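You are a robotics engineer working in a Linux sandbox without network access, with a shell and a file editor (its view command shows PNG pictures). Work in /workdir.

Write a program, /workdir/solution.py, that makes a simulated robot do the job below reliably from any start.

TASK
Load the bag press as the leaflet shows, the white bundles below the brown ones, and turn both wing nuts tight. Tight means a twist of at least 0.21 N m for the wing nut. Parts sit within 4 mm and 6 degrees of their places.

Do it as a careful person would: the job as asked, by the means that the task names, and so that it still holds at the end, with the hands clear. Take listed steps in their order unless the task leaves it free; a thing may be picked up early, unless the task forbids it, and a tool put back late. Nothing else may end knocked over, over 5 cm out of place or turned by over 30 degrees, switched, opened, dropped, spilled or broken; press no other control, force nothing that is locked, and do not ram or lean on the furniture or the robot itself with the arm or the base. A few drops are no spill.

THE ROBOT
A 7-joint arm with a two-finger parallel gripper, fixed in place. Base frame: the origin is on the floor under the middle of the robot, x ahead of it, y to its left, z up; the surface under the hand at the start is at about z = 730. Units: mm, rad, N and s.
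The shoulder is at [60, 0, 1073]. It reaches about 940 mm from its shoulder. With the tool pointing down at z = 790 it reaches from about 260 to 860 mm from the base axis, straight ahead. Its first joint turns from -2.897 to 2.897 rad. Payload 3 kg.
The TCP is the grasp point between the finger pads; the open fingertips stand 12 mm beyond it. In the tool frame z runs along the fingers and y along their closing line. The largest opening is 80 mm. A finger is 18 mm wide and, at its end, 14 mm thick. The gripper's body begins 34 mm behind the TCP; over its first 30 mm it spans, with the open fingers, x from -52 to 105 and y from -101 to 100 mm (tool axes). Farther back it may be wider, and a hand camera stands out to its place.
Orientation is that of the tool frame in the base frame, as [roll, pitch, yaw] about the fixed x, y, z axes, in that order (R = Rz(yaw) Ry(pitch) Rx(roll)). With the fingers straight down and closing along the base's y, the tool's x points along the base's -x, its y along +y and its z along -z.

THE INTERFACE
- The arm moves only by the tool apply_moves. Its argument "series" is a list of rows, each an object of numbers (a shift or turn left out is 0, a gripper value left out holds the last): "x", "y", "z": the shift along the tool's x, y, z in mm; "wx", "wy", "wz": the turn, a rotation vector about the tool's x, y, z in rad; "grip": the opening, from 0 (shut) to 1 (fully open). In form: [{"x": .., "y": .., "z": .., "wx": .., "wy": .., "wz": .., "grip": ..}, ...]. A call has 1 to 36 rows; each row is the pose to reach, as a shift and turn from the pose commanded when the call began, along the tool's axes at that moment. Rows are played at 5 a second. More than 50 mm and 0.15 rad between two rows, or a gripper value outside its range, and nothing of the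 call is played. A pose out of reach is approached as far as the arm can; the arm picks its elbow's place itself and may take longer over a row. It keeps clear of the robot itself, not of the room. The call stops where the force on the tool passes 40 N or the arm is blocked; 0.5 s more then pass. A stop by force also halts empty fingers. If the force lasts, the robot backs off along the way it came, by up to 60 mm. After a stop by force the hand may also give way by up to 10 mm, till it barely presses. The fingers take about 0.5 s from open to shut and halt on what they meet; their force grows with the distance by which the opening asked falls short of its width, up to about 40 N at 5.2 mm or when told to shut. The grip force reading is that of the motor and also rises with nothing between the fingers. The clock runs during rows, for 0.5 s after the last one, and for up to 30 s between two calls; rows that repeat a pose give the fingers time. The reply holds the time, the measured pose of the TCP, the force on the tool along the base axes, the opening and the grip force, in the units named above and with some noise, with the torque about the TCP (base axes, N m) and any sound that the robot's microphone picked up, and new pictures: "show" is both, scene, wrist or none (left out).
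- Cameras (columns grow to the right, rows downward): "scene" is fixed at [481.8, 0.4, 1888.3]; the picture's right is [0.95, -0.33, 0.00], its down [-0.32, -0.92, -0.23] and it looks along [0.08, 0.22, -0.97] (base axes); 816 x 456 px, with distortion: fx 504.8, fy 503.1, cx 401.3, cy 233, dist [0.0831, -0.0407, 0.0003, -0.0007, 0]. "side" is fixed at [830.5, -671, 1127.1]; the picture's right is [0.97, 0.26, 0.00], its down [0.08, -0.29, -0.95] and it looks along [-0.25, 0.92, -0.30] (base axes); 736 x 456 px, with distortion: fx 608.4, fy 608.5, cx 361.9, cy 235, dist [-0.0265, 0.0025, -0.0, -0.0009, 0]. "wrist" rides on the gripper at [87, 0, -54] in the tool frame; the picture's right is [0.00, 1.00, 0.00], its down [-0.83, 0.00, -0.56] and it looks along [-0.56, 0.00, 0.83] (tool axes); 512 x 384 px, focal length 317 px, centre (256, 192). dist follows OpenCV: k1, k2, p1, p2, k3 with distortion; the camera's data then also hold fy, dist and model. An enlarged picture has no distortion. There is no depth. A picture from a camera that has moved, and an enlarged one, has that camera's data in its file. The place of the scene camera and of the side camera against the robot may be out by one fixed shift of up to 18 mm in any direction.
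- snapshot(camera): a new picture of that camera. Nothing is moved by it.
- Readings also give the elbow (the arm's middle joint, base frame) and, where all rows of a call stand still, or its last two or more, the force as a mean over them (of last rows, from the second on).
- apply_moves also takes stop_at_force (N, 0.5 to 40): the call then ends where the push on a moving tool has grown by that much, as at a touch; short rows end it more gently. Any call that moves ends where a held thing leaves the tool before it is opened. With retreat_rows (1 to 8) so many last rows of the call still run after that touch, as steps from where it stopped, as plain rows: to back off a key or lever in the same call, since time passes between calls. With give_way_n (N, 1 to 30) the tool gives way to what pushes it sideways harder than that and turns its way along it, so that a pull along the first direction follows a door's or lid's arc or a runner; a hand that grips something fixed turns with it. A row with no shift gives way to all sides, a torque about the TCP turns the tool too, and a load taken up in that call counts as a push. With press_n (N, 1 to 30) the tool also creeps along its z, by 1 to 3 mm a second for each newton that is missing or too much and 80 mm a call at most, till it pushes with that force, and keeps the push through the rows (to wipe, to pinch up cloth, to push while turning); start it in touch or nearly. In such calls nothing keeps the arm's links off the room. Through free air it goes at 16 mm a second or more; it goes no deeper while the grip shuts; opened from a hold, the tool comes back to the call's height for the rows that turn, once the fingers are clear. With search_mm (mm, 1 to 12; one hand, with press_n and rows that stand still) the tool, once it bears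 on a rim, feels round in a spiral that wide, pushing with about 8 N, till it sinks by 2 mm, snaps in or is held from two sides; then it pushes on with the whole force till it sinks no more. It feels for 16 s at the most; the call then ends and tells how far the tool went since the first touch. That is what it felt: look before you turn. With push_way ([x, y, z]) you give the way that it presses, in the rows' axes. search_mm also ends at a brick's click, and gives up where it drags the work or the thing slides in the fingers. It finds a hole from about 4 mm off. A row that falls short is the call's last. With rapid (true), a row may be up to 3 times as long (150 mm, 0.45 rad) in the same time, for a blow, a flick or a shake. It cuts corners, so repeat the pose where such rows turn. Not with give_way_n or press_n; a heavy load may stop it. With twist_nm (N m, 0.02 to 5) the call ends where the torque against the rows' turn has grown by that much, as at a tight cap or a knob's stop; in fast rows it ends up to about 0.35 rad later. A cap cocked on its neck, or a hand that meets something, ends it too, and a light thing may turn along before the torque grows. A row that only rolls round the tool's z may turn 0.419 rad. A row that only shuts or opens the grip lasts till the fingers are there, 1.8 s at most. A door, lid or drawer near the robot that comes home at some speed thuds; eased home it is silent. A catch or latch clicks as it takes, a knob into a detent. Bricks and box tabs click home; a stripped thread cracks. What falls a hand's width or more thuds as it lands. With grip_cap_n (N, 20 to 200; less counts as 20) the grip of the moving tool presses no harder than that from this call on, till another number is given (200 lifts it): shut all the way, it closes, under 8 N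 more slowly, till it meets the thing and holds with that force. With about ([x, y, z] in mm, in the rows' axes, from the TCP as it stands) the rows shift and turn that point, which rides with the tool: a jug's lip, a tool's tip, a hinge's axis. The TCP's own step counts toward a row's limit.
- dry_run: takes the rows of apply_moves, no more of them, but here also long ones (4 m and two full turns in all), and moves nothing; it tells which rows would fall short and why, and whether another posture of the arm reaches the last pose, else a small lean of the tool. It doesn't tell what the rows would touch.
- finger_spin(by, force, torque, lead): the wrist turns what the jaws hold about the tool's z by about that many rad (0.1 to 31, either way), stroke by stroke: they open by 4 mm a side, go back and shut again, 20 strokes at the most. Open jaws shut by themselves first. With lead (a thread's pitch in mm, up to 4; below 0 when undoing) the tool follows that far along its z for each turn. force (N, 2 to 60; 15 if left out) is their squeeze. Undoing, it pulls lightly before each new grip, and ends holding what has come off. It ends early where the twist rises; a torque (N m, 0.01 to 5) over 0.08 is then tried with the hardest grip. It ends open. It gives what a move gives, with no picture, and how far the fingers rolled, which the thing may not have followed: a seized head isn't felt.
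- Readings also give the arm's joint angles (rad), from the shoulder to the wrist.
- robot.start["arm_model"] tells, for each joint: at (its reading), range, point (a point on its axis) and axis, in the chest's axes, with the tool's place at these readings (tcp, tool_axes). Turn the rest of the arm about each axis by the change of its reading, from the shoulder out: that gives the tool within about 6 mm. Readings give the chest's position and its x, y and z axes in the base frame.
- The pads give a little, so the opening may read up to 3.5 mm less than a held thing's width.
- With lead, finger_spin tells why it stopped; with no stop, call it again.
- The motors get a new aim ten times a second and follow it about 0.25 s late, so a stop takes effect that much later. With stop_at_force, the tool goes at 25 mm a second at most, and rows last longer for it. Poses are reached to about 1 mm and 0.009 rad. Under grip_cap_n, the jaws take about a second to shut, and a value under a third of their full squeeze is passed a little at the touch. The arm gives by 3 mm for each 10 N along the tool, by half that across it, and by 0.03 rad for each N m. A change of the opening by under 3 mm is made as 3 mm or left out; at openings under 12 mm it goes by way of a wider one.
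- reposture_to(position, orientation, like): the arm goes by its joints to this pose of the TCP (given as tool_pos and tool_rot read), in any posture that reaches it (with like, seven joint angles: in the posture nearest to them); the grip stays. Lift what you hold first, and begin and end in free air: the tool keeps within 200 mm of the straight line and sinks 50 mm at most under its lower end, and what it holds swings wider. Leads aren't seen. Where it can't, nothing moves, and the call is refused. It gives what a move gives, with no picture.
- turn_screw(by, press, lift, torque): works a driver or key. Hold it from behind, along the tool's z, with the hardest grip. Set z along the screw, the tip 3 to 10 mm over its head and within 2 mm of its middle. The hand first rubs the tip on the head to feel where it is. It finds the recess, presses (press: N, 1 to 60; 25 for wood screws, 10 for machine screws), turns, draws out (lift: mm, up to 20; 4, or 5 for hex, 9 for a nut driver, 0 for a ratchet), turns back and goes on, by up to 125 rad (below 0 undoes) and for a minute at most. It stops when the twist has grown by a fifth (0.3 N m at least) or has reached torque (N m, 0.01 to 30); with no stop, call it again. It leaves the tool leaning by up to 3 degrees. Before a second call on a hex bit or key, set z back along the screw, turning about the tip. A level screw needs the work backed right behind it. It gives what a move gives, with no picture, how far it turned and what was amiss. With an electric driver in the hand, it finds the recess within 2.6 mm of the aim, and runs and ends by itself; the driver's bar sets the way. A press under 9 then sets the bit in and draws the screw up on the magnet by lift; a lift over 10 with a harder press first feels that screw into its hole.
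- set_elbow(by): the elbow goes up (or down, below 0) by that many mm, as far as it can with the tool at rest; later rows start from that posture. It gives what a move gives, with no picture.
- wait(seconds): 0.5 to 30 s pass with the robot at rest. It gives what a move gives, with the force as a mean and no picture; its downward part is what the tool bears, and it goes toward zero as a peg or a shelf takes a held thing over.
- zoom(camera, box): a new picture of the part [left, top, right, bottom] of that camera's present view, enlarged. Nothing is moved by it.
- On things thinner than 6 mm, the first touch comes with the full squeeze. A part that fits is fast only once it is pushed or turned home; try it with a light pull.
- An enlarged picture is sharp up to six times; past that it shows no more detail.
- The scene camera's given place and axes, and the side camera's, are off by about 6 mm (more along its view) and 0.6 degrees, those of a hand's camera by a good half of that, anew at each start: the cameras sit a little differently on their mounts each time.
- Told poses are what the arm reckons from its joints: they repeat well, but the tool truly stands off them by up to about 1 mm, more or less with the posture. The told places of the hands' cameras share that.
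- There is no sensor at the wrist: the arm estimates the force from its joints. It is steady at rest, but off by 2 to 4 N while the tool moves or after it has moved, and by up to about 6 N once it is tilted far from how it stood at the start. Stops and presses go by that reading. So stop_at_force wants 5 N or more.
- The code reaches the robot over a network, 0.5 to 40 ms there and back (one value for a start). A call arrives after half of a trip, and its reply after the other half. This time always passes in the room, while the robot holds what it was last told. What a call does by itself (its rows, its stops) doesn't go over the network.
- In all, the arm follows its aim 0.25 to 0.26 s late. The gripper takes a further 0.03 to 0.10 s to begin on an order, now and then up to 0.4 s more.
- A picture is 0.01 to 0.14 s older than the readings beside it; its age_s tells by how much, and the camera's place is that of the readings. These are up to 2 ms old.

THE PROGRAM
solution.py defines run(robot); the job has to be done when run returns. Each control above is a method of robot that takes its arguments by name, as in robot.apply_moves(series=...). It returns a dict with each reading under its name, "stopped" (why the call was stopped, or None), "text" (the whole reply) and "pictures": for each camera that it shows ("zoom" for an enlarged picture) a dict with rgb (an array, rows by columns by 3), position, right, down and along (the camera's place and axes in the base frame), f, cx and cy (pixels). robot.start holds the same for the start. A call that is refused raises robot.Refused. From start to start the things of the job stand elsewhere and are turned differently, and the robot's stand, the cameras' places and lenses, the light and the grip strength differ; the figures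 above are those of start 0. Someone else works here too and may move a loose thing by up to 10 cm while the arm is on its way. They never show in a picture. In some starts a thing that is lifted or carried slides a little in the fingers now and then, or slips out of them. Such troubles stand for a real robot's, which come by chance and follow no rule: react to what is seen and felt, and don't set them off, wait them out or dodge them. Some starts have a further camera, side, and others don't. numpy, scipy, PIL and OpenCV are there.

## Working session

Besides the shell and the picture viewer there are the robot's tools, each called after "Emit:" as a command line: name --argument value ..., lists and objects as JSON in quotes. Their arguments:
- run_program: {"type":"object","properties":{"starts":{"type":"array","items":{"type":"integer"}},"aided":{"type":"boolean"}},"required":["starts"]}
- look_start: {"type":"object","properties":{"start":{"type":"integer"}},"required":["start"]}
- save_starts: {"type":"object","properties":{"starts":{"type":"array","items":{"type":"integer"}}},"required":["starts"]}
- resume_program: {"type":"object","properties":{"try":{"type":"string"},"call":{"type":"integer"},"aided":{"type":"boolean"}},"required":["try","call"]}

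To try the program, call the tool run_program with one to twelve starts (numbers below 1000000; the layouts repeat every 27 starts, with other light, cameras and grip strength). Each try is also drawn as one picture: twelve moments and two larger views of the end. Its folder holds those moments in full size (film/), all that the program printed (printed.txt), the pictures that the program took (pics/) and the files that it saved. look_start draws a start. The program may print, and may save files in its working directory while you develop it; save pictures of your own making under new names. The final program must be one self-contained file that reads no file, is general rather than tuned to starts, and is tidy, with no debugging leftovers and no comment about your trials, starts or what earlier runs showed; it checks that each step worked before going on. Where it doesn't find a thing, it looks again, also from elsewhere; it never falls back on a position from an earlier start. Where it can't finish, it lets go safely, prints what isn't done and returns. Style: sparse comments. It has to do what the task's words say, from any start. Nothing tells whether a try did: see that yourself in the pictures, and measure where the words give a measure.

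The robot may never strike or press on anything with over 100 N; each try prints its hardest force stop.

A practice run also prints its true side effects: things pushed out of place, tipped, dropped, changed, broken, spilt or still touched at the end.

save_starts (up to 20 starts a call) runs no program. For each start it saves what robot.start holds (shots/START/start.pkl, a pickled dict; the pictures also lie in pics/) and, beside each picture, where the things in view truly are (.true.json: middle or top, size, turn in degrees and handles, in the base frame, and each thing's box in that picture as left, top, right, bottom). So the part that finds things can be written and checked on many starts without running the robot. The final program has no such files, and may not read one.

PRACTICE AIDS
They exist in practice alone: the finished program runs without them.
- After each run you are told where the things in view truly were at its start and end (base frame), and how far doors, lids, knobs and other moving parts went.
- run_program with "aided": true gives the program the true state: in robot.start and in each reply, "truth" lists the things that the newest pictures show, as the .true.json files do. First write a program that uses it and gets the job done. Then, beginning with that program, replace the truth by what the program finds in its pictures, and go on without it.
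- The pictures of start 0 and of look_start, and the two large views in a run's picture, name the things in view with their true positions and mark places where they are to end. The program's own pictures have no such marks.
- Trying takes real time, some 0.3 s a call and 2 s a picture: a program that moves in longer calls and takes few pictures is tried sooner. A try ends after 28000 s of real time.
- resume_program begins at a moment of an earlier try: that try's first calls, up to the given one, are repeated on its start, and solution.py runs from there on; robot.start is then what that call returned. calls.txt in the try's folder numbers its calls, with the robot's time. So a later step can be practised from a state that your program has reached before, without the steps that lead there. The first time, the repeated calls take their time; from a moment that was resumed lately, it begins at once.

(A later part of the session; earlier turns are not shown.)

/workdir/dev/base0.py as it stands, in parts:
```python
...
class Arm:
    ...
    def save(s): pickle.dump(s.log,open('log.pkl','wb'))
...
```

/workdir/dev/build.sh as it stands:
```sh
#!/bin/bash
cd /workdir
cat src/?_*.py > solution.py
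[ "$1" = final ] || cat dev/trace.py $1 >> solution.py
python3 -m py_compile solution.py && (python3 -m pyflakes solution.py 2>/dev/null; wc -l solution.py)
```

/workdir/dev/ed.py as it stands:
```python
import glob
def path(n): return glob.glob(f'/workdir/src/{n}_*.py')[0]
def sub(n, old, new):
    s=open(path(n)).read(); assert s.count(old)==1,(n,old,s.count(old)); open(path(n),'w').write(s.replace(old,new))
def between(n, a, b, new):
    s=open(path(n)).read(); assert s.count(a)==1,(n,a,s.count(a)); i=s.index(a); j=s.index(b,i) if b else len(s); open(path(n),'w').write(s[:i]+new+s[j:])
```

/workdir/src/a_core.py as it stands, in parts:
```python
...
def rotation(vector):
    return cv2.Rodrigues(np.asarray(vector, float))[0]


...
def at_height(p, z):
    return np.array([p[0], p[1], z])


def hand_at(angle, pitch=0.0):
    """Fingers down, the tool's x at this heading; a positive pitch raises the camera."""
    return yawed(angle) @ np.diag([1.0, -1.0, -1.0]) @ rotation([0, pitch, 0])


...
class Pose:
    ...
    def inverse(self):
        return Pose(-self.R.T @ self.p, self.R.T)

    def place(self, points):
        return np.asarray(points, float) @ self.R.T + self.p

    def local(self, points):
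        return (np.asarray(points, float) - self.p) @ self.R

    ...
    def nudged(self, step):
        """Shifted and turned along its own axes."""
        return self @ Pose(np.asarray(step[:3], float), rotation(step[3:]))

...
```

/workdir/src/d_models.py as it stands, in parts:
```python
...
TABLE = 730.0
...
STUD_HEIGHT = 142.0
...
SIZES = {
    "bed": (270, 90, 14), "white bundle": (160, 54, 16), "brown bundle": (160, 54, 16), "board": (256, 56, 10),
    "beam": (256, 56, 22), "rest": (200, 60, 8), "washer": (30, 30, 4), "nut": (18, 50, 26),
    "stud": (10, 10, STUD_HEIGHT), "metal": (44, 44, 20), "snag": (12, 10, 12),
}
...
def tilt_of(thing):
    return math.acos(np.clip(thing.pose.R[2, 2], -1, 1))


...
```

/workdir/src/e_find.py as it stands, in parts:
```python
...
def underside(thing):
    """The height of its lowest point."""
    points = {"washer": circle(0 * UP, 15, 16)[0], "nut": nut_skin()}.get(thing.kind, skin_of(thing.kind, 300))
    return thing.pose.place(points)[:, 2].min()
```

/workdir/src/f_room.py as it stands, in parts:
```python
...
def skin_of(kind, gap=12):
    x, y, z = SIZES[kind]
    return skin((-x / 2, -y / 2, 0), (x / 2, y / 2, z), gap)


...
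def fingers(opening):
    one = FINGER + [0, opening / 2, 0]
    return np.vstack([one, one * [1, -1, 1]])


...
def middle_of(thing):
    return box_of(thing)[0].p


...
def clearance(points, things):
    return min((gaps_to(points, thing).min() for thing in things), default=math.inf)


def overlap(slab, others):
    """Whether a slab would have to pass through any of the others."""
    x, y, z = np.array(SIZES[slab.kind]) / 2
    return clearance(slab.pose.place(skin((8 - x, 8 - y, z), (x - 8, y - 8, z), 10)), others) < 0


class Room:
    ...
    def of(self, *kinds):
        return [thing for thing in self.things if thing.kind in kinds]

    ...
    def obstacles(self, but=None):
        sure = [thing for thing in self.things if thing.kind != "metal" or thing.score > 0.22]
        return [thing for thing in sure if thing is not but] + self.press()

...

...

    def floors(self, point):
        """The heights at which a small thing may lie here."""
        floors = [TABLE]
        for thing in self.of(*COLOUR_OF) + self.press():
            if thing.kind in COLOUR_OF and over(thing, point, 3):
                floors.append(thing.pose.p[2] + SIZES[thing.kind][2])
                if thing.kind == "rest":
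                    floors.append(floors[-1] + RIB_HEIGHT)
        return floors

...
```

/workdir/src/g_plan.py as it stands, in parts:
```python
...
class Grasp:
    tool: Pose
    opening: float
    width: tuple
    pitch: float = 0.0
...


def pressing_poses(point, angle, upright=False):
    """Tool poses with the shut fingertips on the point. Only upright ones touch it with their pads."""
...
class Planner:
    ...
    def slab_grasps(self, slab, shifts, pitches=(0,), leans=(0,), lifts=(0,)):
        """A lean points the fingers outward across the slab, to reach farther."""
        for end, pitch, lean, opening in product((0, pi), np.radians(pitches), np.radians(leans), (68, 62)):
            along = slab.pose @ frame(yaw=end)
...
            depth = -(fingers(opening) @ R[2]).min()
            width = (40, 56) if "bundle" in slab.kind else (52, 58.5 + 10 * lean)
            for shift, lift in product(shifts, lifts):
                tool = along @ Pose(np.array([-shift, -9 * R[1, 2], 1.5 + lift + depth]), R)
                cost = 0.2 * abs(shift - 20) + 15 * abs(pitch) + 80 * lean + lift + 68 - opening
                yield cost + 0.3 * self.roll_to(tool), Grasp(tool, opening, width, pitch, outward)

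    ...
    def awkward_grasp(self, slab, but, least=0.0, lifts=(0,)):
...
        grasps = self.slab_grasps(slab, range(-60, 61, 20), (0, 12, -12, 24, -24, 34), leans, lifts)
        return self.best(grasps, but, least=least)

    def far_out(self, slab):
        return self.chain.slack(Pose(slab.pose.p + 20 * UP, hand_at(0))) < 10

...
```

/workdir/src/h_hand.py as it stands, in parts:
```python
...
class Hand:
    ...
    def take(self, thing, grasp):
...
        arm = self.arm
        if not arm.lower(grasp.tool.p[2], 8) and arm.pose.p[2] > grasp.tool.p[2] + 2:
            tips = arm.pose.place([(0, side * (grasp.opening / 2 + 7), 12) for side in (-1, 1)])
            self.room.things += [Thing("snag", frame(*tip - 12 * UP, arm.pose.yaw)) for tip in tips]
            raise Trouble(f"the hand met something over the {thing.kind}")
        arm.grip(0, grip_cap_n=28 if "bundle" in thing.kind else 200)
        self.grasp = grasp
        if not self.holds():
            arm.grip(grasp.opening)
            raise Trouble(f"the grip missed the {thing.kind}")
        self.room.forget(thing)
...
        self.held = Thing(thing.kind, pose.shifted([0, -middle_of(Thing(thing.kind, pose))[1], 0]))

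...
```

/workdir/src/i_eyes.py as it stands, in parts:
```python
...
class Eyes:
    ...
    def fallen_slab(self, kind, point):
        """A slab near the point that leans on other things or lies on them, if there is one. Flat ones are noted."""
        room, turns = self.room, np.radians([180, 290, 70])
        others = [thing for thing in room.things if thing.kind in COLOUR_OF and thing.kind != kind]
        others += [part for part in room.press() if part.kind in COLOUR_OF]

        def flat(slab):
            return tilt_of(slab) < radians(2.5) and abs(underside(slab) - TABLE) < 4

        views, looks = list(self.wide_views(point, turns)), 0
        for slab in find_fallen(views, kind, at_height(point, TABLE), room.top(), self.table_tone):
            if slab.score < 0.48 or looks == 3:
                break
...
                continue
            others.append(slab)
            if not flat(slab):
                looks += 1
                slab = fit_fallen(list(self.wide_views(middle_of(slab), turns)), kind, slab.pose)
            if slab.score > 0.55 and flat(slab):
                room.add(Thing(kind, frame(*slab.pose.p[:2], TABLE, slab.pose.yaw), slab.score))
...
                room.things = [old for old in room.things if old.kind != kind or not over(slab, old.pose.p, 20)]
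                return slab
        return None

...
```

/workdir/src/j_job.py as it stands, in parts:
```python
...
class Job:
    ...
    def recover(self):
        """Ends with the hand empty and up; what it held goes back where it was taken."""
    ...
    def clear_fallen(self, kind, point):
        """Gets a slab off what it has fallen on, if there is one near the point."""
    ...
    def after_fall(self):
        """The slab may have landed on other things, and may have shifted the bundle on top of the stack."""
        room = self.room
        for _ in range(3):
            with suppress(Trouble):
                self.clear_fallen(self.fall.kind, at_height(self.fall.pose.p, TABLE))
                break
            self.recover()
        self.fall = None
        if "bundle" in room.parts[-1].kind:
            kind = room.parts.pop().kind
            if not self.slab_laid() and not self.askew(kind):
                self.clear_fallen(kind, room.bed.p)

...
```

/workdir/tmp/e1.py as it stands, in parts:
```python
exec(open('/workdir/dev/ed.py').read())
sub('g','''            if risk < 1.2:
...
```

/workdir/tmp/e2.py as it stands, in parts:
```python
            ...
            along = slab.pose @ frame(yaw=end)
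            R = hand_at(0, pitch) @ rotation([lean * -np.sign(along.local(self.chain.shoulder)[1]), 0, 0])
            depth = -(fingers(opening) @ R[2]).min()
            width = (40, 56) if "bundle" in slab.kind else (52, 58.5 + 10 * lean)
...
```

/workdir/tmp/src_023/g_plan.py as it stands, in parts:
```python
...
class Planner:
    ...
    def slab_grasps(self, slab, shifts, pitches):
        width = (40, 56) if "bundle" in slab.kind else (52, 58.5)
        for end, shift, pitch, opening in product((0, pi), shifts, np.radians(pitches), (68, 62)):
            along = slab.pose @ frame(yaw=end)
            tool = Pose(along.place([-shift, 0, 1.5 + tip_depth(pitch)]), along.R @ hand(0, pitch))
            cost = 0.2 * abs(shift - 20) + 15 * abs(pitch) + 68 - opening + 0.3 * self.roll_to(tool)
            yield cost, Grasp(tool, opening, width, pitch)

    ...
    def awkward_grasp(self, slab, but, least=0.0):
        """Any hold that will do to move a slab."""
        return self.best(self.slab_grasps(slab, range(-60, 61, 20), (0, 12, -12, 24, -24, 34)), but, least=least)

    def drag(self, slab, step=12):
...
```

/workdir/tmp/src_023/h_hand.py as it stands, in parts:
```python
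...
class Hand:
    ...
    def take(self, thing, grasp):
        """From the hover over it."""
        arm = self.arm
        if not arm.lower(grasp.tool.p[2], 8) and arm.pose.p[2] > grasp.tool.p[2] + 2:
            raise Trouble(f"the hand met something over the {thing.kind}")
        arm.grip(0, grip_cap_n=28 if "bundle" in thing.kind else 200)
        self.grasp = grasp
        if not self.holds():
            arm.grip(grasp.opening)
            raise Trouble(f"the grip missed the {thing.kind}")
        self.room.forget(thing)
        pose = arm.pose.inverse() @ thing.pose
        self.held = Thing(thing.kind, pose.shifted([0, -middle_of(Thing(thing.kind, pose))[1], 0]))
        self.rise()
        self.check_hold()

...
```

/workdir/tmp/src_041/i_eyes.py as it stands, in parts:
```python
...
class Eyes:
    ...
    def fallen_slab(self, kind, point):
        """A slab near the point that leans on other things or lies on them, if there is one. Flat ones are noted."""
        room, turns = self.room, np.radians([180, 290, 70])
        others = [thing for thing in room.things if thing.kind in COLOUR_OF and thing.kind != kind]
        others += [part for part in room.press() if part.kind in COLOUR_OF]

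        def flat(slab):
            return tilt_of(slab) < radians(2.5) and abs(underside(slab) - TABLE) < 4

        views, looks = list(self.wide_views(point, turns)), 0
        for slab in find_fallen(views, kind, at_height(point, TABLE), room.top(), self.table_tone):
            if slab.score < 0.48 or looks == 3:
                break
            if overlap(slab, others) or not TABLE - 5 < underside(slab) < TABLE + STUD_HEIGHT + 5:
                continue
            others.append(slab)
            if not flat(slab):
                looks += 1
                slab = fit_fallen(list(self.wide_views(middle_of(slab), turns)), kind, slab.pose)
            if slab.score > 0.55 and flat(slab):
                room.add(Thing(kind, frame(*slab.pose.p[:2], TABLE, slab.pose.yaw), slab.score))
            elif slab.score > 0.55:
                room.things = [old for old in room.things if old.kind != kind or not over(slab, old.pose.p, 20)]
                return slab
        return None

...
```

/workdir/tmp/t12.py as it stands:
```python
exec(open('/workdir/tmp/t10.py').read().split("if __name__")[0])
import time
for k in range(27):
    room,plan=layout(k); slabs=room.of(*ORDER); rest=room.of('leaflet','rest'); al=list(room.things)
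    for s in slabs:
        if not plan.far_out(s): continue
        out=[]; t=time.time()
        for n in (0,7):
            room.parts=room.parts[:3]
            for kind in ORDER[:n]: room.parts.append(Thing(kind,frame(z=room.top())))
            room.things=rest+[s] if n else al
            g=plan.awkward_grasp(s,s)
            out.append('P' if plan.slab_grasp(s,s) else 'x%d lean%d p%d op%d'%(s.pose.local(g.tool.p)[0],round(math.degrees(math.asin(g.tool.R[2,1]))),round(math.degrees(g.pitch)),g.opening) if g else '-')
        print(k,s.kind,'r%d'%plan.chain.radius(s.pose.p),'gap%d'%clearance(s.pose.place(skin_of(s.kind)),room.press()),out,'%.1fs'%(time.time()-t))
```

```bash
cd /workdir; cat > tmp/e.py <<'E'
exec(open('dev/ed.py').read())
sub('g','''    pitch: float = 0.0


def pressing''','''    pitch: float = 0.0
    lean: float = 0.0


def pressing''')
sub('g','''            R = hand_at(0, pitch) @ rotation([lean * -np.sign(along.local(self.chain.shoulder)[1]), 0, 0])
''','''            outward = -lean * np.sign(along.local(self.chain.shoulder)[1])
            R = hand_at(0, pitch) @ rotation([outward, 0, 0])
''')
sub('g','Grasp(tool, opening, width, pitch)','Grasp(tool, opening, width, pitch, outward)')
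sub('g','''        """Any hold that will do to move a slab."""
        leans = (0, *{"beam": (6, 11), "board": ()}.get(slab.kind, (7,))) if self.far_out(slab) else (0,)
''','''        """Any hold that will do to move a slab. Only the beam is thick and firm enough for leaning fingers."""
        leans = (0, 6, 11) if slab.kind == "beam" and self.far_out(slab) else (0,)
''')
sub('h','''        """From the hover over it."""''','''        """From the hover over it. The jaws centre the thing and square it up."""''')
sub('h','pose = arm.pose.inverse() @ thing.pose','pose = arm.pose.nudged([0, 0, 0, -grasp.lean, 0, 0]).inverse() @ thing.pose')
sub('f','''    def floors(self, point):''','''    def may_rest(self, slab):
        """Whether a slab could stay like this: not sunk into the table or the leaflet, and propped if it is raised."""
        points, level = slab.pose.place(skin_of(slab.kind)), middle_of(slab)[2]
        propped = level < TABLE + 35 or clearance(points[points[:, 2] > level - 2], self.obstacles()) < 30
        return propped and points[:, 2].min() > TABLE - 7 and clearance(points, self.of("leaflet")) > -15

    def floors(self, point):''')
sub('i','if overlap(slab, others) or not TABLE - 5 < underside(slab) < TABLE + STUD_HEIGHT + 5:','if overlap(slab, others) or not room.may_rest(slab):')
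sub('i','elif slab.score > 0.55:','elif slab.score > 0.55 and room.may_rest(slab):')
sub('j','''        self.clear_fallen(self.fall.kind, at_height(self.fall.pose.p, TABLE))
        self.fall = None
''','''        for _ in range(3):
            with suppress(Trouble):
                self.clear_fallen(self.fall.kind, at_height(self.fall.pose.p, TABLE))
                break
            self.recover()
        self.fall = None
''')
E
python3 tmp/e.py; dev/build.sh; python3 dev/lint.py; python3 tmp/t12.py; dev/lg 047_start1037 'fallen_slab w.*<|measure_slab w.*<|drag|!!' 160 | tail -8; grep -h -E '^ *< fallen_slab' runs/0[34]*/log.txt | sed 's/^ *< fallen_slab //' | grep -v '^$' | sort | uniq | head -60
```

```text
2380 solution.py
unused {'run', '_', '__matmul__'}
undefined set()
blank runs []
0 brown bundle r815 gap219 ['x59 lean0 p24 op68', 'x59 lean0 p24 op68'] 0.2s
1 beam r828 gap36 ['x-59 lean0 p12 op68', '-'] 0.5s
6 board r797 gap218 ['P', 'P'] 0.1s
6 beam r847 gap134 ['x59 lean11 p12 op68', 'x59 lean11 p12 op68'] 0.2s
9 board r797 gap306 ['x19 lean0 p-12 op68', 'x19 lean0 p-12 op68'] 0.2s
11 white bundle r813 gap94 ['-', '-'] 0.1s
12 white bundle r855 gap146 ['-', '-'] 0.0s
14 board r794 gap280 ['P', 'P'] 0.1s
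14 beam r821 gap91 ['x19 lean6 p12 op68', 'x19 lean6 p12 op68'] 0.1s
16 white bundle r793 gap195 ['x39 lean0 p-12 op68', 'x39 lean0 p-12 op68'] 0.7s
17 brown bundle r817 gap282 ['-', '-'] 0.0s
21 brown bundle r789 gap307 ['P', 'P'] 0.1s
25 board r846 gap343 ['x60 lean0 p24 op68', 'x60 lean0 p24 op68'] 0.2s
!! pull_down the fingers found nothing to press on
< fallen_slab white bundle<840.5 217.5 725.8 92.1/0.1/4.2>0.89
!! move_slab no free place on the table
< fallen_slab white bundle<838.9 217.9 736.0 93.1/-1.2/22.8>0.77
< fallen_slab white bundle<1041.8 259.7 755.7 -169.0/-1.7/85.2>0.76
!! clear_fallen there is no room to get at the white bundle
< fallen_slab white bundle<888.2 198.2 794.5 -3.9/59.7/-5.6>0.70
!! pull_down the fingers found nothing to press on
beam<360.4 661.7 730.0 133.8/0.0/3.5>0.70
beam<460.8 763.7 727.9 131.4/-0.7/2.3>0.86
beam<474.2 757.4 728.0 131.5/-0.7/2.1>0.85
beam<498.2 740.6 728.1 131.3/-0.5/2.1>0.86
beam<542.9 488.6 730.1 135.6/0.2/5.9>0.69
beam<677.7 583.1 833.3 44.8/55.8/0.5>0.61
beam<771.4 -41.6 736.8 71.4/0.2/16.8>0.84
beam<872.7 -57.0 839.4 4.9/55.5/0.8>0.57
beam<897.4 -70.0 841.6 -7.6/54.9/-8.3>0.55
beam<897.6 -50.9 840.8 2.7/55.6/-0.0>0.57
board<432.1 445.8 759.4 83.2/0.1/-0.3>0.93
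board<432.5 445.2 759.2 83.2/0.1/-0.4>0.94
board<432.9 445.5 759.4 83.0/0.0/-0.4>0.94
board<433.5 444.6 758.9 83.0/-0.0/-0.3>0.93
board<434.0 458.9 759.3 89.6/0.0/-0.3>0.92
board<434.4 444.0 759.5 -97.0/-0.1/0.5>0.93
board<434.9 443.4 759.3 -97.0/-0.0/0.3>0.93
board<435.0 443.6 759.5 83.0/0.1/-0.4>0.95
board<436.1 468.0 759.1 -98.2/-0.0/0.3>0.93
board<436.6 468.1 759.2 81.9/0.0/-0.3>0.94
board<436.8 468.4 759.0 82.1/0.1/-0.4>0.93
board<496.6 371.0 742.3 -58.3/3.9/8.2>0.92
board<521.8 355.1 758.9 50.1/0.0/0.3>0.87
board<522.6 441.4 758.2 -31.6/-0.1/90.4>0.66
board<529.0 337.8 739.8 136.1/-0.3/-18.8>0.83
board<547.0 441.9 736.3 123.9/0.0/16.0>0.82
board<552.4 341.3 758.6 -139.9/-0.0/59.9>0.56
board<554.6 295.4 740.6 119.0/3.2/9.4>0.96
board<556.4 289.9 740.5 112.1/3.5/9.5>0.96
board<564.5 369.1 785.7 106.6/-0.2/-0.4>0.81
board<567.2 403.4 759.0 -175.6/-0.2/-3.3>0.84
board<568.5 -234.9 740.9 54.2/-2.0/1.6>0.93
board<572.1 363.9 780.1 4.2/21.0/10.3>0.87
board<573.1 359.0 738.3 139.2/-0.1/18.4>0.89
board<575.0 412.6 756.3 -32.2/-0.0/90.8>0.75
board<577.9 -234.3 745.8 -104.9/6.2/-5.0>0.95
board<578.9 411.4 756.6 -32.1/0.1/90.8>0.73
board<611.4 357.2 756.8 -33.6/-0.3/90.6>0.58
board<613.1 -141.6 738.7 95.3/0.1/19.1>0.86
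board<619.5 371.7 743.6 130.9/-0.3/-28.5>0.84
board<620.2 370.2 743.3 130.9/-0.3/-28.1>0.84
board<620.4 370.0 742.8 130.9/-0.3/-27.4>0.84
board<620.8 370.2 742.4 131.0/-0.3/-26.2>0.82
board<622.2 373.6 744.4 -47.5/0.3/29.6>0.84
board<633.0 -178.3 741.8 -86.0/-0.0/26.9>0.92
board<634.5 376.1 756.7 147.3/0.0/88.1>0.66
board<637.2 388.0 756.8 -32.6/0.1/91.3>0.66
board<641.6 424.3 743.1 -42.9/0.3/25.7>0.75
board<642.2 -140.3 751.0 -75.0/0.1/54.3>0.60
board<649.2 291.9 737.2 128.4/-0.2/15.4>0.85
board<747.7 171.7 737.3 78.2/-2.8/3.5>0.94
brown bundle<237.4 541.1 731.6 141.8/0.3/-8.2>0.74
brown bundle<348.6 438.9 729.2 -40.8/0.3/-6.2>0.69
brown bundle<381.3 436.5 737.6 -43.5/-1.5/14.3>0.76
brown bundle<390.9 398.5 728.9 138.9/-0.1/5.1>0.74
brown bundle<394.4 539.1 731.6 22.0/-1.7/2.8>0.68
brown bundle<411.4 339.3 793.6 139.6/0.3/2.4>0.64
brown bundle<428.5 359.8 728.0 -41.4/0.3/-4.0>0.80
brown bundle<436.7 347.6 772.9 -177.0/28.6/-15.6>0.79
brown bundle<447.4 438.8 794.5 133.5/-0.0/4.0>0.67
```

```bash
cd /workdir; cat > tmp/e.py <<'E'
exec(open('dev/ed.py').read())
sub('i','''            return tilt_of(slab) < radians(2.5) and abs(underside(slab) - TABLE) < 4
''','''            return middle_of(slab)[2] - TABLE - SIZES[kind][2] / 2 + 15 * tilt_of(slab) < 4
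''')
E
python3 tmp/e.py; dev/build.sh; python3 -c "
from PIL import Image
im=Image.open('runs/047_start1037/film.png'); print(im.size); w,h=im.size; im.crop((0,int(h*0.55),w,h)).save('tmp/m1.png')"
```

```text
2380 solution.py
(1280, 1000)
```

View /workdir/tmp/m1.png

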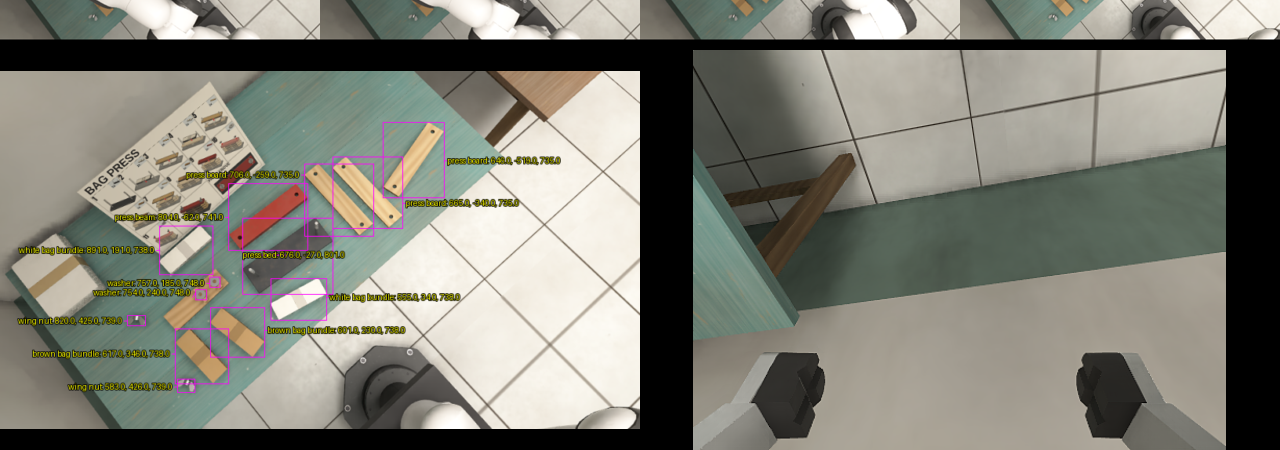

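```bash
cd /workdir; cp -r src tmp/src_050; python3 dev/lint.py
```

```text
unused {'run', '__matmul__', '_'}
undefined set()
blank runs []
```

Emit:
run_program --starts '[1080,1081,1086,1089,1091,1092,1094,1096,1097,1098,1105,1106]'

```text
start 1080: the program ran to its end; ended at 1363 s after 921 calls; force stops 0; side effects: none; picture: runs/050_start1080/film.png
truly, at the start (base frame, mm): press bed middle [448.0, 343.0, 801.0], turned -42.0 degrees; white bag bundle middle [210.0, 414.0, 738.0], turned -60.0 degrees; press board middle [599.0, 179.0, 735.0], turned 45.0 degrees; white bag bundle middle [403.0, 207.0, 738.0], turned 147.0 degrees; press board middle [676.0, 137.0, 735.0], turned 46.0 degrees; brown bag bundle middle [490.0, 693.0, 738.0], turned 166.0 degrees; press board middle [841.0, 8.0, 735.0], turned -173.0 degrees; brown bag bundle middle [121.0, 546.0, 738.0], turned 57.0 degrees; press beam middle [680.0, 422.0, 741.0], turned -56.0 degrees; washer middle [317.0, 605.0, 748.0], turned -40.0 degrees; washer middle [359.0, 570.0, 748.0], turned -40.0 degrees; wing nut middle [454.0, 500.0, 739.0], turned 19.0 degrees; wing nut middle [375.0, 798.0, 739.0], turned 161.0 degrees
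truly, at the end (base frame, mm): press bed middle [448.0, 343.0, 801.0], turned -42.0 degrees; white bag bundle middle [448.0, 343.0, 776.0], turned -42.0 degrees; press board middle [449.0, 342.0, 764.0], turned 138.0 degrees; white bag bundle middle [449.0, 341.0, 751.0], turned 138.0 degrees; press board middle [448.0, 343.0, 789.0], turned 138.0 degrees; brown bag bundle middle [447.0, 344.0, 828.0], turned 138.0 degrees; press board middle [448.0, 344.0, 815.0], turned 138.0 degrees; brown bag bundle middle [448.0, 344.0, 802.0], turned -42.0 degrees; press beam middle [448.0, 343.0, 846.0], turned -42.0 degrees; washer middle [367.0, 415.0, 859.0], turned -50.0 degrees; washer middle [529.0, 271.0, 859.0], turned -68.0 degrees; wing nut middle [368.0, 416.0, 874.0], turned -170.0 degrees; wing nut middle [528.0, 270.0, 874.0], turned 99.0 degrees
calls 921 troubles: hold_over the nut slipped out | set_down row 5: the arm was blocked (forearm on something ou | set_down row 5: the arm was blocked (forearm on something ou | set_down row 5: the arm was blocked | set_down row 5: the held thing left the tool

start 1081: the program ran to its end; ended at 1237 s after 815 calls; force stops 0; side effects: none; picture: runs/050_start1081/film.png
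truly, at the start (base frame, mm): press bed middle [725.0, -12.0, 801.0], turned -90.0 degrees; white bag bundle middle [663.0, 278.0, 738.0], turned -3.0 degrees; press board middle [682.0, -206.0, 735.0], turned -4.0 degrees; white bag bundle middle [562.0, -59.0, 738.0], turned -77.0 degrees; press board middle [733.0, -314.0, 735.0], turned 2.0 degrees; brown bag bundle middle [657.0, 188.0, 738.0], turned 2.0 degrees; press board middle [670.0, -470.0, 735.0], turned -19.0 degrees; brown bag bundle middle [624.0, 374.0, 738.0], turned 9.0 degrees; press beam middle [888.0, -7.0, 741.0], turned -64.0 degrees; washer middle [820.0, 255.0, 748.0], turned -81.0 degrees; washer middle [829.0, 201.0, 748.0], turned -81.0 degrees; wing nut middle [576.0, 505.0, 739.0], turned -51.0 degrees; wing nut middle [670.0, 507.0, 739.0], turned -16.0 degrees
truly, at the end (base frame, mm): press bed middle [725.0, -12.0, 801.0], turned -90.0 degrees; white bag bundle middle [726.0, -12.0, 776.0], turned -91.0 degrees; press board middle [726.0, -13.0, 764.0], turned -91.0 degrees; white bag bundle middle [725.0, -12.0, 751.0], turned -90.0 degrees; press board middle [726.0, -12.0, 789.0], turned 90.0 degrees; brown bag bundle middle [726.0, -13.0, 828.0], turned -90.0 degrees; press board middle [726.0, -12.0, 815.0], turned 90.0 degrees; brown bag bundle middle [725.0, -12.0, 802.0], turned -90.0 degrees; press beam middle [726.0, -12.0, 846.0], turned -90.0 degrees; washer middle [726.0, 96.0, 859.0], turned -97.0 degrees; washer middle [725.0, -120.0, 859.0], turned -112.0 degrees; wing nut middle [726.0, 96.0, 874.0], turned -173.0 degrees; wing nut middle [724.0, -120.0, 874.0], turned 178.0 degrees
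calls 815 troubles: move_slab no free place on the table | check the brown bundle isn't where it was

start 1086: the program ran to its end; ended at 1083 s after 715 calls; force stops 0; side effects: none; picture: runs/050_start1086/film.png
truly, at the start (base frame, mm): press bed middle [511.0, 425.0, 801.0], turned -40.0 degrees; white bag bundle middle [246.0, 573.0, 738.0], turned 47.0 degrees; press board middle [627.0, 262.0, 735.0], turned 47.0 degrees; white bag bundle middle [411.0, 340.0, 738.0], turned -60.0 degrees; press board middle [711.0, 230.0, 735.0], turned 45.0 degrees; brown bag bundle middle [309.0, 505.0, 738.0], turned 47.0 degrees; press board middle [846.0, 135.0, 735.0], turned -97.0 degrees; brown bag bundle middle [128.0, 649.0, 738.0], turned -16.0 degrees; press beam middle [455.0, 749.0, 741.0], turned -42.0 degrees; washer middle [358.0, 715.0, 748.0], turned -36.0 degrees; washer middle [403.0, 683.0, 748.0], turned -36.0 degrees; wing nut middle [186.0, 727.0, 739.0], turned -139.0 degrees; wing nut middle [416.0, 597.0, 739.0], turned -32.0 degrees
truly, at the end (base frame, mm): press bed middle [511.0, 424.0, 801.0], turned -40.0 degrees; white bag bundle middle [512.0, 425.0, 776.0], turned -40.0 degrees; press board middle [512.0, 424.0, 764.0], turned -40.0 degrees; white bag bundle middle [513.0, 424.0, 751.0], turned -40.0 degrees; press board middle [512.0, 425.0, 789.0], turned 140.0 degrees; brown bag bundle middle [511.0, 425.0, 802.0], turned -40.0 degrees; press board middle [512.0, 425.0, 815.0], turned -40.0 degrees; brown bag bundle middle [512.0, 425.0, 827.0], turned -40.0 degrees; press beam middle [512.0, 425.0, 846.0], turned 140.0 degrees; washer middle [595.0, 355.0, 859.0], turned -74.0 degrees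; washer middle [429.0, 494.0, 859.0], turned -52.0 degrees; wing nut middle [594.0, 355.0, 874.0], turned -37.0 degrees; wing nut middle [428.0, 493.0, 874.0], turned 179.0 degrees
calls 715 troubles:

start 1089: the program ran to its end; ended at 1105 s after 751 calls; force stops 0; side effects: none; picture: runs/050_start1089/film.png
truly, at the start (base frame, mm): press bed middle [449.0, 385.0, 801.0], turned -40.0 degrees; white bag bundle middle [154.0, 588.0, 738.0], turned -39.0 degrees; press board middle [625.0, 267.0, 735.0], turned 47.0 degrees; white bag bundle middle [356.0, 319.0, 738.0], turned 126.0 degrees; press board middle [694.0, 183.0, 735.0], turned 36.0 degrees; brown bag bundle middle [249.0, 491.0, 738.0], turned 43.0 degrees; press board middle [849.0, 119.0, 735.0], turned 64.0 degrees; brown bag bundle middle [127.0, 751.0, 738.0], turned -55.0 degrees; press beam middle [574.0, 542.0, 741.0], turned -47.0 degrees; washer middle [343.0, 654.0, 748.0], turned -45.0 degrees; washer middle [382.0, 615.0, 748.0], turned -45.0 degrees; wing nut middle [418.0, 643.0, 739.0], turned 22.0 degrees; wing nut middle [412.0, 734.0, 739.0], turned 62.0 degrees
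truly, at the end (base frame, mm): press bed middle [448.0, 385.0, 801.0], turned -40.0 degrees; white bag bundle middle [448.0, 386.0, 776.0], turned -40.0 degrees; press board middle [448.0, 385.0, 764.0], turned 140.0 degrees; white bag bundle middle [448.0, 385.0, 752.0], turned 140.0 degrees; press board middle [449.0, 384.0, 789.0], turned 140.0 degrees; brown bag bundle middle [449.0, 385.0, 802.0], turned -40.0 degrees; press board middle [448.0, 385.0, 815.0], turned 140.0 degrees; brown bag bundle middle [448.0, 386.0, 827.0], turned -40.0 degrees; press beam middle [449.0, 384.0, 846.0], turned -40.0 degrees; washer middle [365.0, 454.0, 859.0], turned -61.0 degrees; washer middle [531.0, 314.0, 859.0], turned -75.0 degrees; wing nut middle [366.0, 454.0, 874.0], turned 16.0 degrees; wing nut middle [530.0, 315.0, 874.0], turned 56.0 degrees
calls 751 troubles: lay_slab the board doesn't go down

start 1091: the program ran to its end; ended at 1254 s after 806 calls; force stops 0; side effects: none; picture: runs/050_start1091/film.png
truly, at the start (base frame, mm): press bed middle [676.0, -27.0, 801.0], turned -96.0 degrees; white bag bundle middle [840.0, 232.0, 738.0], turned 92.0 degrees; press board middle [706.0, -258.0, 735.0], turned -1.0 degrees; white bag bundle middle [555.0, 34.0, 738.0], turned -103.0 degrees; press board middle [665.0, -340.0, 735.0], turned 0.0 degrees; brown bag bundle middle [601.0, 230.0, 738.0], turned 11.0 degrees; press board middle [646.0, -519.0, 735.0], turned -76.0 degrees; brown bag bundle middle [617.0, 346.0, 738.0], turned 4.0 degrees; press beam middle [804.0, -62.0, 741.0], turned -93.0 degrees; washer middle [754.0, 240.0, 748.0], turned -87.0 degrees; washer middle [757.0, 185.0, 748.0], turned -87.0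 degrees; wing nut middle [583.0, 426.0, 739.0], turned 119.0 degrees; wing nut middle [820.0, 425.0, 739.0], turned 134.0 degrees
truly, at the end (base frame, mm): press bed middle [676.0, -27.0, 801.0], turned -96.0 degrees; white bag bundle middle [677.0, -27.0, 776.0], turned 84.0 degrees; press board middle [677.0, -27.0, 789.0], turned 84.0 degrees; white bag bundle middle [676.0, -27.0, 751.0], turned -96.0 degrees; press board middle [677.0, -27.0, 764.0], turned 84.0 degrees; brown bag bundle middle [677.0, -26.0, 802.0], turned -96.0 degrees; press board middle [677.0, -26.0, 815.0], turned -96.0 degrees; brown bag bundle middle [678.0, -29.0, 827.0], turned -96.0 degrees; press beam middle [677.0, -27.0, 846.0], turned -96.0 degrees; washer middle [666.0, -135.0, 859.0], turned -118.0 degrees; washer middle [687.0, 80.0, 859.0], turned -103.0 degrees; wing nut middle [686.0, 80.0, 874.0], turned -60.0 degrees; wing nut middle [665.0, -135.0, 874.0], turned -81.0 degrees
calls 806 troubles: hold_over the board slipped out

start 1092: the program ran to its end; ended at 1135 s after 731 calls; force stops 0; side effects: none; picture: runs/050_start1092/film.png
truly, at the start (base frame, mm): press bed middle [535.0, 412.0, 801.0], turned -44.0 degrees; white bag bundle middle [550.0, 701.0, 738.0], turned -9.0 degrees; press board middle [637.0, 233.0, 735.0], turned 43.0 degrees; white bag bundle middle [400.0, 345.0, 738.0], turned 122.0 degrees; press board middle [704.0, 169.0, 735.0], turned 42.0 degrees; brown bag bundle middle [339.0, 482.0, 738.0], turned 42.0 degrees; press board middle [822.0, 30.0, 735.0], turned 5.0 degrees; brown bag bundle middle [171.0, 641.0, 738.0], turned 43.0 degrees; press beam middle [653.0, 478.0, 741.0], turned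 -43.0 degrees; washer middle [429.0, 639.0, 748.0], turned -45.0 degrees; washer middle [468.0, 600.0, 748.0], turned -45.0 degrees; wing nut middle [309.0, 606.0, 739.0], turned 85.0 degrees; wing nut middle [227.0, 496.0, 739.0], turned 143.0 degrees
truly, at the end (base frame, mm): press bed middle [536.0, 411.0, 801.0], turned -44.0 degrees; white bag bundle middle [537.0, 412.0, 776.0], turned -45.0 degrees; press board middle [536.0, 412.0, 764.0], turned -44.0 degrees; white bag bundle middle [536.0, 411.0, 751.0], turned 136.0 degrees; press board middle [536.0, 412.0, 789.0], turned 136.0 degrees; brown bag bundle middle [537.0, 412.0, 828.0], turned -44.0 degrees; press board middle [537.0, 412.0, 815.0], turned -44.0 degrees; brown bag bundle middle [536.0, 413.0, 802.0], turned -44.0 degrees; press beam middle [537.0, 412.0, 846.0], turned -44.0 degrees; washer middle [614.0, 336.0, 859.0], turned -77.0 degrees; washer middle [459.0, 488.0, 859.0], turned -46.0 degrees; wing nut middle [458.0, 487.0, 874.0], turned 120.0 degrees; wing nut middle [613.0, 336.0, 874.0], turned 101.0 degrees
calls 731 troubles:

start 1094: the program ran to its end; ended at 1339 s after 917 calls; force stops 0; side effects: none; picture: runs/050_start1094/film.png
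truly, at the start (base frame, mm): press bed middle [462.0, 445.0, 801.0], turned -55.0 degrees; white bag bundle middle [183.0, 568.0, 738.0], turned 47.0 degrees; press board middle [688.0, 389.0, 735.0], turned 45.0 degrees; white bag bundle middle [359.0, 345.0, 738.0], turned -63.0 degrees; press board middle [656.0, 238.0, 735.0], turned 48.0 degrees; brown bag bundle middle [253.0, 523.0, 738.0], turned 49.0 degrees; press board middle [838.0, 158.0, 735.0], turned 32.0 degrees; brown bag bundle middle [98.0, 637.0, 738.0], turned -107.0 degrees; press beam middle [446.0, 725.0, 741.0], turned -45.0 degrees; washer middle [312.0, 681.0, 748.0], turned -55.0 degrees; washer middle [343.0, 636.0, 748.0], turned -55.0 degrees; wing nut middle [139.0, 798.0, 739.0], turned -3.0 degrees; wing nut middle [272.0, 763.0, 747.0], turned -147.0 degrees
truly, at the end (base frame, mm): press bed middle [462.0, 444.0, 801.0], turned -56.0 degrees; white bag bundle middle [463.0, 444.0, 776.0], turned -56.0 degrees; press board middle [462.0, 445.0, 764.0], turned 124.0 degrees; white bag bundle middle [462.0, 444.0, 751.0], turned -56.0 degrees; press board middle [463.0, 445.0, 815.0], turned 124.0 degrees; brown bag bundle middle [463.0, 444.0, 802.0], turned -55.0 degrees; press board middle [464.0, 443.0, 789.0], turned -55.0 degrees; brown bag bundle middle [463.0, 444.0, 828.0], turned 125.0 degrees; press beam middle [462.0, 446.0, 846.0], turned 124.0 degrees; washer middle [402.0, 534.0, 859.0], turned -71.0 degrees; washer middle [524.0, 355.0, 859.0], turned -87.0 degrees; wing nut middle [401.0, 533.0, 874.0], turned -53.0 degrees; wing nut middle [523.0, 355.0, 874.0], turned 107.0 degrees
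calls 917 troubles: hold_over the beam slipped out | hold_over the nut slipped out | hold_over the nut slipped out

start 1096: the program ran to its end; ended at 1220 s after 784 calls; force stops 0; side effects: none; picture: runs/050_start1096/film.png
truly, at the start (base frame, mm): press bed middle [415.0, 333.0, 801.0], turned -37.0 degrees; white bag bundle middle [415.0, 709.0, 738.0], turned 113.0 degrees; press board middle [545.0, 186.0, 735.0], turned 42.0 degrees; white bag bundle middle [259.0, 282.0, 738.0], turned 104.0 degrees; press board middle [597.0, 120.0, 735.0], turned 44.0 degrees; brown bag bundle middle [225.0, 451.0, 738.0], turned 47.0 degrees; press board middle [743.0, 71.0, 735.0], turned 70.0 degrees; brown bag bundle middle [24.0, 656.0, 738.0], turned -111.0 degrees; press beam middle [494.0, 426.0, 741.0], turned -47.0 degrees; washer middle [272.0, 583.0, 748.0], turned -45.0 degrees; washer middle [311.0, 545.0, 748.0], turned -45.0 degrees; wing nut middle [154.0, 564.0, 739.0], turned -162.0 degrees; wing nut middle [199.0, 730.0, 739.0], turned 120.0 degrees
truly, at the end (base frame, mm): press bed middle [414.0, 333.0, 801.0], turned -37.0 degrees; white bag bundle middle [414.0, 335.0, 776.0], turned 143.0 degrees; press board middle [415.0, 333.0, 764.0], turned -37.0 degrees; white bag bundle middle [415.0, 333.0, 751.0], turned 143.0 degrees; press board middle [414.0, 333.0, 789.0], turned 143.0 degrees; brown bag bundle middle [414.0, 334.0, 827.0], turned -37.0 degrees; press board middle [415.0, 334.0, 815.0], turned 143.0 degrees; brown bag bundle middle [413.0, 335.0, 802.0], turned 143.0 degrees; press beam middle [416.0, 334.0, 846.0], turned -37.0 degrees; washer middle [328.0, 399.0, 859.0], turned -61.0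 degrees; washer middle [501.0, 269.0, 859.0], turned -77.0 degrees; wing nut middle [328.0, 398.0, 874.0], turned 30.0 degrees; wing nut middle [501.0, 268.0, 874.0], turned 143.0 degrees
calls 784 troubles:

start 1097: the program ran to its end; ended at 1201 s after 806 calls; force stops 0; side effects: none; picture: runs/050_start1097/film.png
truly, at the start (base frame, mm): press bed middle [533.0, 398.0, 801.0], turned -45.0 degrees; white bag bundle middle [175.0, 509.0, 738.0], turned -51.0 degrees; press board middle [625.0, 187.0, 735.0], turned 45.0 degrees; white bag bundle middle [410.0, 270.0, 738.0], turned -45.0 degrees; press board middle [730.0, 118.0, 735.0], turned 44.0 degrees; brown bag bundle middle [307.0, 454.0, 738.0], turned 42.0 degrees; press board middle [829.0, 56.0, 735.0], turned 45.0 degrees; brown bag bundle middle [237.0, 798.0, 738.0], turned -8.0 degrees; press beam middle [653.0, 513.0, 741.0], turned 128.0 degrees; washer middle [387.0, 616.0, 748.0], turned -58.0 degrees; washer middle [416.0, 569.0, 748.0], turned -58.0 degrees; wing nut middle [310.0, 715.0, 740.0], turned 122.0 degrees; wing nut middle [425.0, 726.0, 739.0], turned -10.0 degrees
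truly, at the end (base frame, mm): press bed middle [533.0, 398.0, 801.0], turned -45.0 degrees; white bag bundle middle [533.0, 399.0, 776.0], turned -45.0 degrees; press board middle [534.0, 397.0, 764.0], turned 135.0 degrees; white bag bundle middle [533.0, 397.0, 752.0], turned -45.0 degrees; press board middle [534.0, 399.0, 789.0], turned 135.0 degrees; brown bag bundle middle [534.0, 400.0, 802.0], turned -44.0 degrees; press board middle [534.0, 398.0, 815.0], turned 135.0 degrees; brown bag bundle middle [534.0, 399.0, 827.0], turned -44.0 degrees; press beam middle [534.0, 398.0, 846.0], turned 135.0 degrees; washer middle [457.0, 475.0, 859.0], turned -74.0 degrees; washer middle [611.0, 322.0, 859.0], turned -84.0 degrees; wing nut middle [610.0, 322.0, 874.0], turned -37.0 degrees; wing nut middle [457.0, 474.0, 874.0], turned 47.0 degrees
calls 806 troubles:

start 1098: the program ran to its end; ended at 1269 s after 860 calls; force stops 0; side effects: none; picture: runs/050_start1098/film.png
truly, at the start (base frame, mm): press bed middle [466.0, 381.0, 801.0], turned -43.0 degrees; white bag bundle middle [199.0, 598.0, 738.0], turned 24.0 degrees; press board middle [567.0, 212.0, 735.0], turned 45.0 degrees; white bag bundle middle [426.0, 257.0, 738.0], turned -50.0 degrees; press board middle [671.0, 197.0, 735.0], turned 48.0 degrees; brown bag bundle middle [279.0, 485.0, 738.0], turned 38.0 degrees; press board middle [803.0, 142.0, 735.0], turned 42.0 degrees; brown bag bundle middle [101.0, 748.0, 738.0], turned -133.0 degrees; press beam middle [520.0, 501.0, 741.0], turned 128.0 degrees; washer middle [343.0, 654.0, 748.0], turned -45.0 degrees; washer middle [382.0, 615.0, 748.0], turned -45.0 degrees; wing nut middle [309.0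, 832.0, 739.0], turned 8.0 degrees; wing nut middle [423.0, 695.0, 739.0], turned -146.0 degrees; washer rest middle [329.0, 668.0, 738.0], turned -45.0 degrees
truly, at the end (base frame, mm): press bed middle [466.0, 381.0, 801.0], turned -43.0 degrees; white bag bundle middle [466.0, 382.0, 776.0], turned -43.0 degrees; press board middle [466.0, 381.0, 764.0], turned -43.0 degrees; white bag bundle middle [466.0, 380.0, 751.0], turned -43.0 degrees; press board middle [466.0, 383.0, 789.0], turned 137.0 degrees; brown bag bundle middle [467.0, 381.0, 802.0], turned -43.0 degrees; press board middle [466.0, 382.0, 815.0], turned 137.0 degrees; brown bag bundle middle [466.0, 383.0, 827.0], turned 137.0 degrees; press beam middle [467.0, 381.0, 846.0], turned 137.0 degrees; washer middle [388.0, 456.0, 859.0], turned -61.0 degrees; washer middle [545.0, 308.0, 859.0], turned -76.0 degrees; wing nut middle [387.0, 455.0, 874.0], turned -128.0 degrees; wing nut middle [545.0, 307.0, 874.0], turned -34.0 degrees
calls 860 troubles: check the nut isn't where it was

start 1105: the program ran to its end; ended at 1193 s after 801 calls; force stops 0; side effects: none; picture: runs/050_start1105/film.png
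truly, at the start (base frame, mm): press bed middle [529.0, 331.0, 801.0], turned -50.0 degrees; white bag bundle middle [277.0, 469.0, 738.0], turned 47.0 degrees; press board middle [675.0, 180.0, 735.0], turned -128.0 degrees; white bag bundle middle [432.0, 232.0, 738.0], turned -35.0 degrees; press board middle [741.0, 57.0, 735.0], turned 67.0 degrees; brown bag bundle middle [364.0, 434.0, 738.0], turned 41.0 degrees; press board middle [906.0, -14.0, 735.0], turned -134.0 degrees; brown bag bundle middle [214.0, 570.0, 738.0], turned 31.0 degrees; press beam middle [637.0, 485.0, 741.0], turned 166.0 degrees; washer middle [397.0, 586.0, 748.0], turned -48.0 degrees; washer middle [434.0, 546.0, 748.0], turned -48.0 degrees; wing nut middle [542.0, 672.0, 739.0], turned 165.0 degrees; wing nut middle [464.0, 662.0, 739.0], turned 44.0 degrees
truly, at the end (base frame, mm): press bed middle [529.0, 330.0, 801.0], turned -50.0 degrees; white bag bundle middle [529.0, 331.0, 776.0], turned -50.0 degrees; press board middle [530.0, 331.0, 789.0], turned -50.0 degrees; white bag bundle middle [530.0, 331.0, 751.0], turned -50.0 degrees; press board middle [529.0, 330.0, 764.0], turned 130.0 degrees; brown bag bundle middle [531.0, 330.0, 802.0], turned -51.0 degrees; press board middle [530.0, 331.0, 815.0], turned -50.0 degrees; brown bag bundle middle [530.0, 331.0, 827.0], turned -50.0 degrees; press beam middle [530.0, 332.0, 846.0], turned 130.0 degrees; washer middle [460.0, 414.0, 859.0], turned -63.0 degrees; washer middle [599.0, 248.0, 859.0], turned -78.0 degrees; wing nut middle [460.0, 413.0, 874.0], turned 27.0 degrees; wing nut middle [599.0, 247.0, 874.0], turned -43.0 degrees
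calls 801 troubles: take the grip missed the white bundle | check the beam isn't where it was

start 1106: the program ran to its end; ended at 1114 s after 732 calls; force stops 0; side effects: none; picture: runs/050_start1106/film.png
truly, at the start (base frame, mm): press bed middle [456.0, 450.0, 801.0], turned 140.0 degrees; white bag bundle middle [182.0, 609.0, 738.0], turned 47.0 degrees; press board middle [552.0, 283.0, 735.0], turned 44.0 degrees; white bag bundle middle [340.0, 368.0, 738.0], turned -65.0 degrees; press board middle [644.0, 263.0, 735.0], turned 46.0 degrees; brown bag bundle middle [229.0, 498.0, 738.0], turned 47.0 degrees; press board middle [699.0, 112.0, 735.0], turned 60.0 degrees; brown bag bundle middle [64.0, 670.0, 738.0], turned 79.0 degrees; press beam middle [537.0, 542.0, 741.0], turned -39.0 degrees; washer middle [330.0, 662.0, 748.0], turned -56.0 degrees; washer middle [361.0, 616.0, 748.0], turned -56.0 degrees; wing nut middle [493.0, 767.0, 739.0], turned -27.0 degrees; wing nut middle [182.0, 777.0, 739.0], turned -61.0 degrees; washer rest middle [318.0, 678.0, 738.0], turned -56.0 degrees; leaflet middle [747.0, 594.0, 863.0], turned -53.0 degrees
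truly, at the end (base frame, mm): press bed middle [455.0, 449.0, 801.0], turned 140.0 degrees; white bag bundle middle [456.0, 450.0, 776.0], turned -40.0 degrees; press board middle [456.0, 450.0, 764.0], turned -40.0 degrees; white bag bundle middle [455.0, 449.0, 751.0], turned -40.0 degrees; press board middle [456.0, 450.0, 789.0], turned 140.0 degrees; brown bag bundle middle [456.0, 450.0, 828.0], turned -40.0 degrees; press board middle [455.0, 450.0, 815.0], turned 140.0 degrees; brown bag bundle middle [456.0, 451.0, 802.0], turned -39.0 degrees; press beam middle [456.0, 450.0, 846.0], turned -40.0 degrees; washer middle [372.0, 519.0, 859.0], turned -71.0 degrees; washer middle [539.0, 380.0, 859.0], turned -87.0 degrees; wing nut middle [538.0, 380.0, 874.0], turned 109.0 degrees; wing nut middle [372.0, 518.0, 874.0], turned -51.0 degrees
calls 732 troubles: check the brown bundle isn't where it was
```

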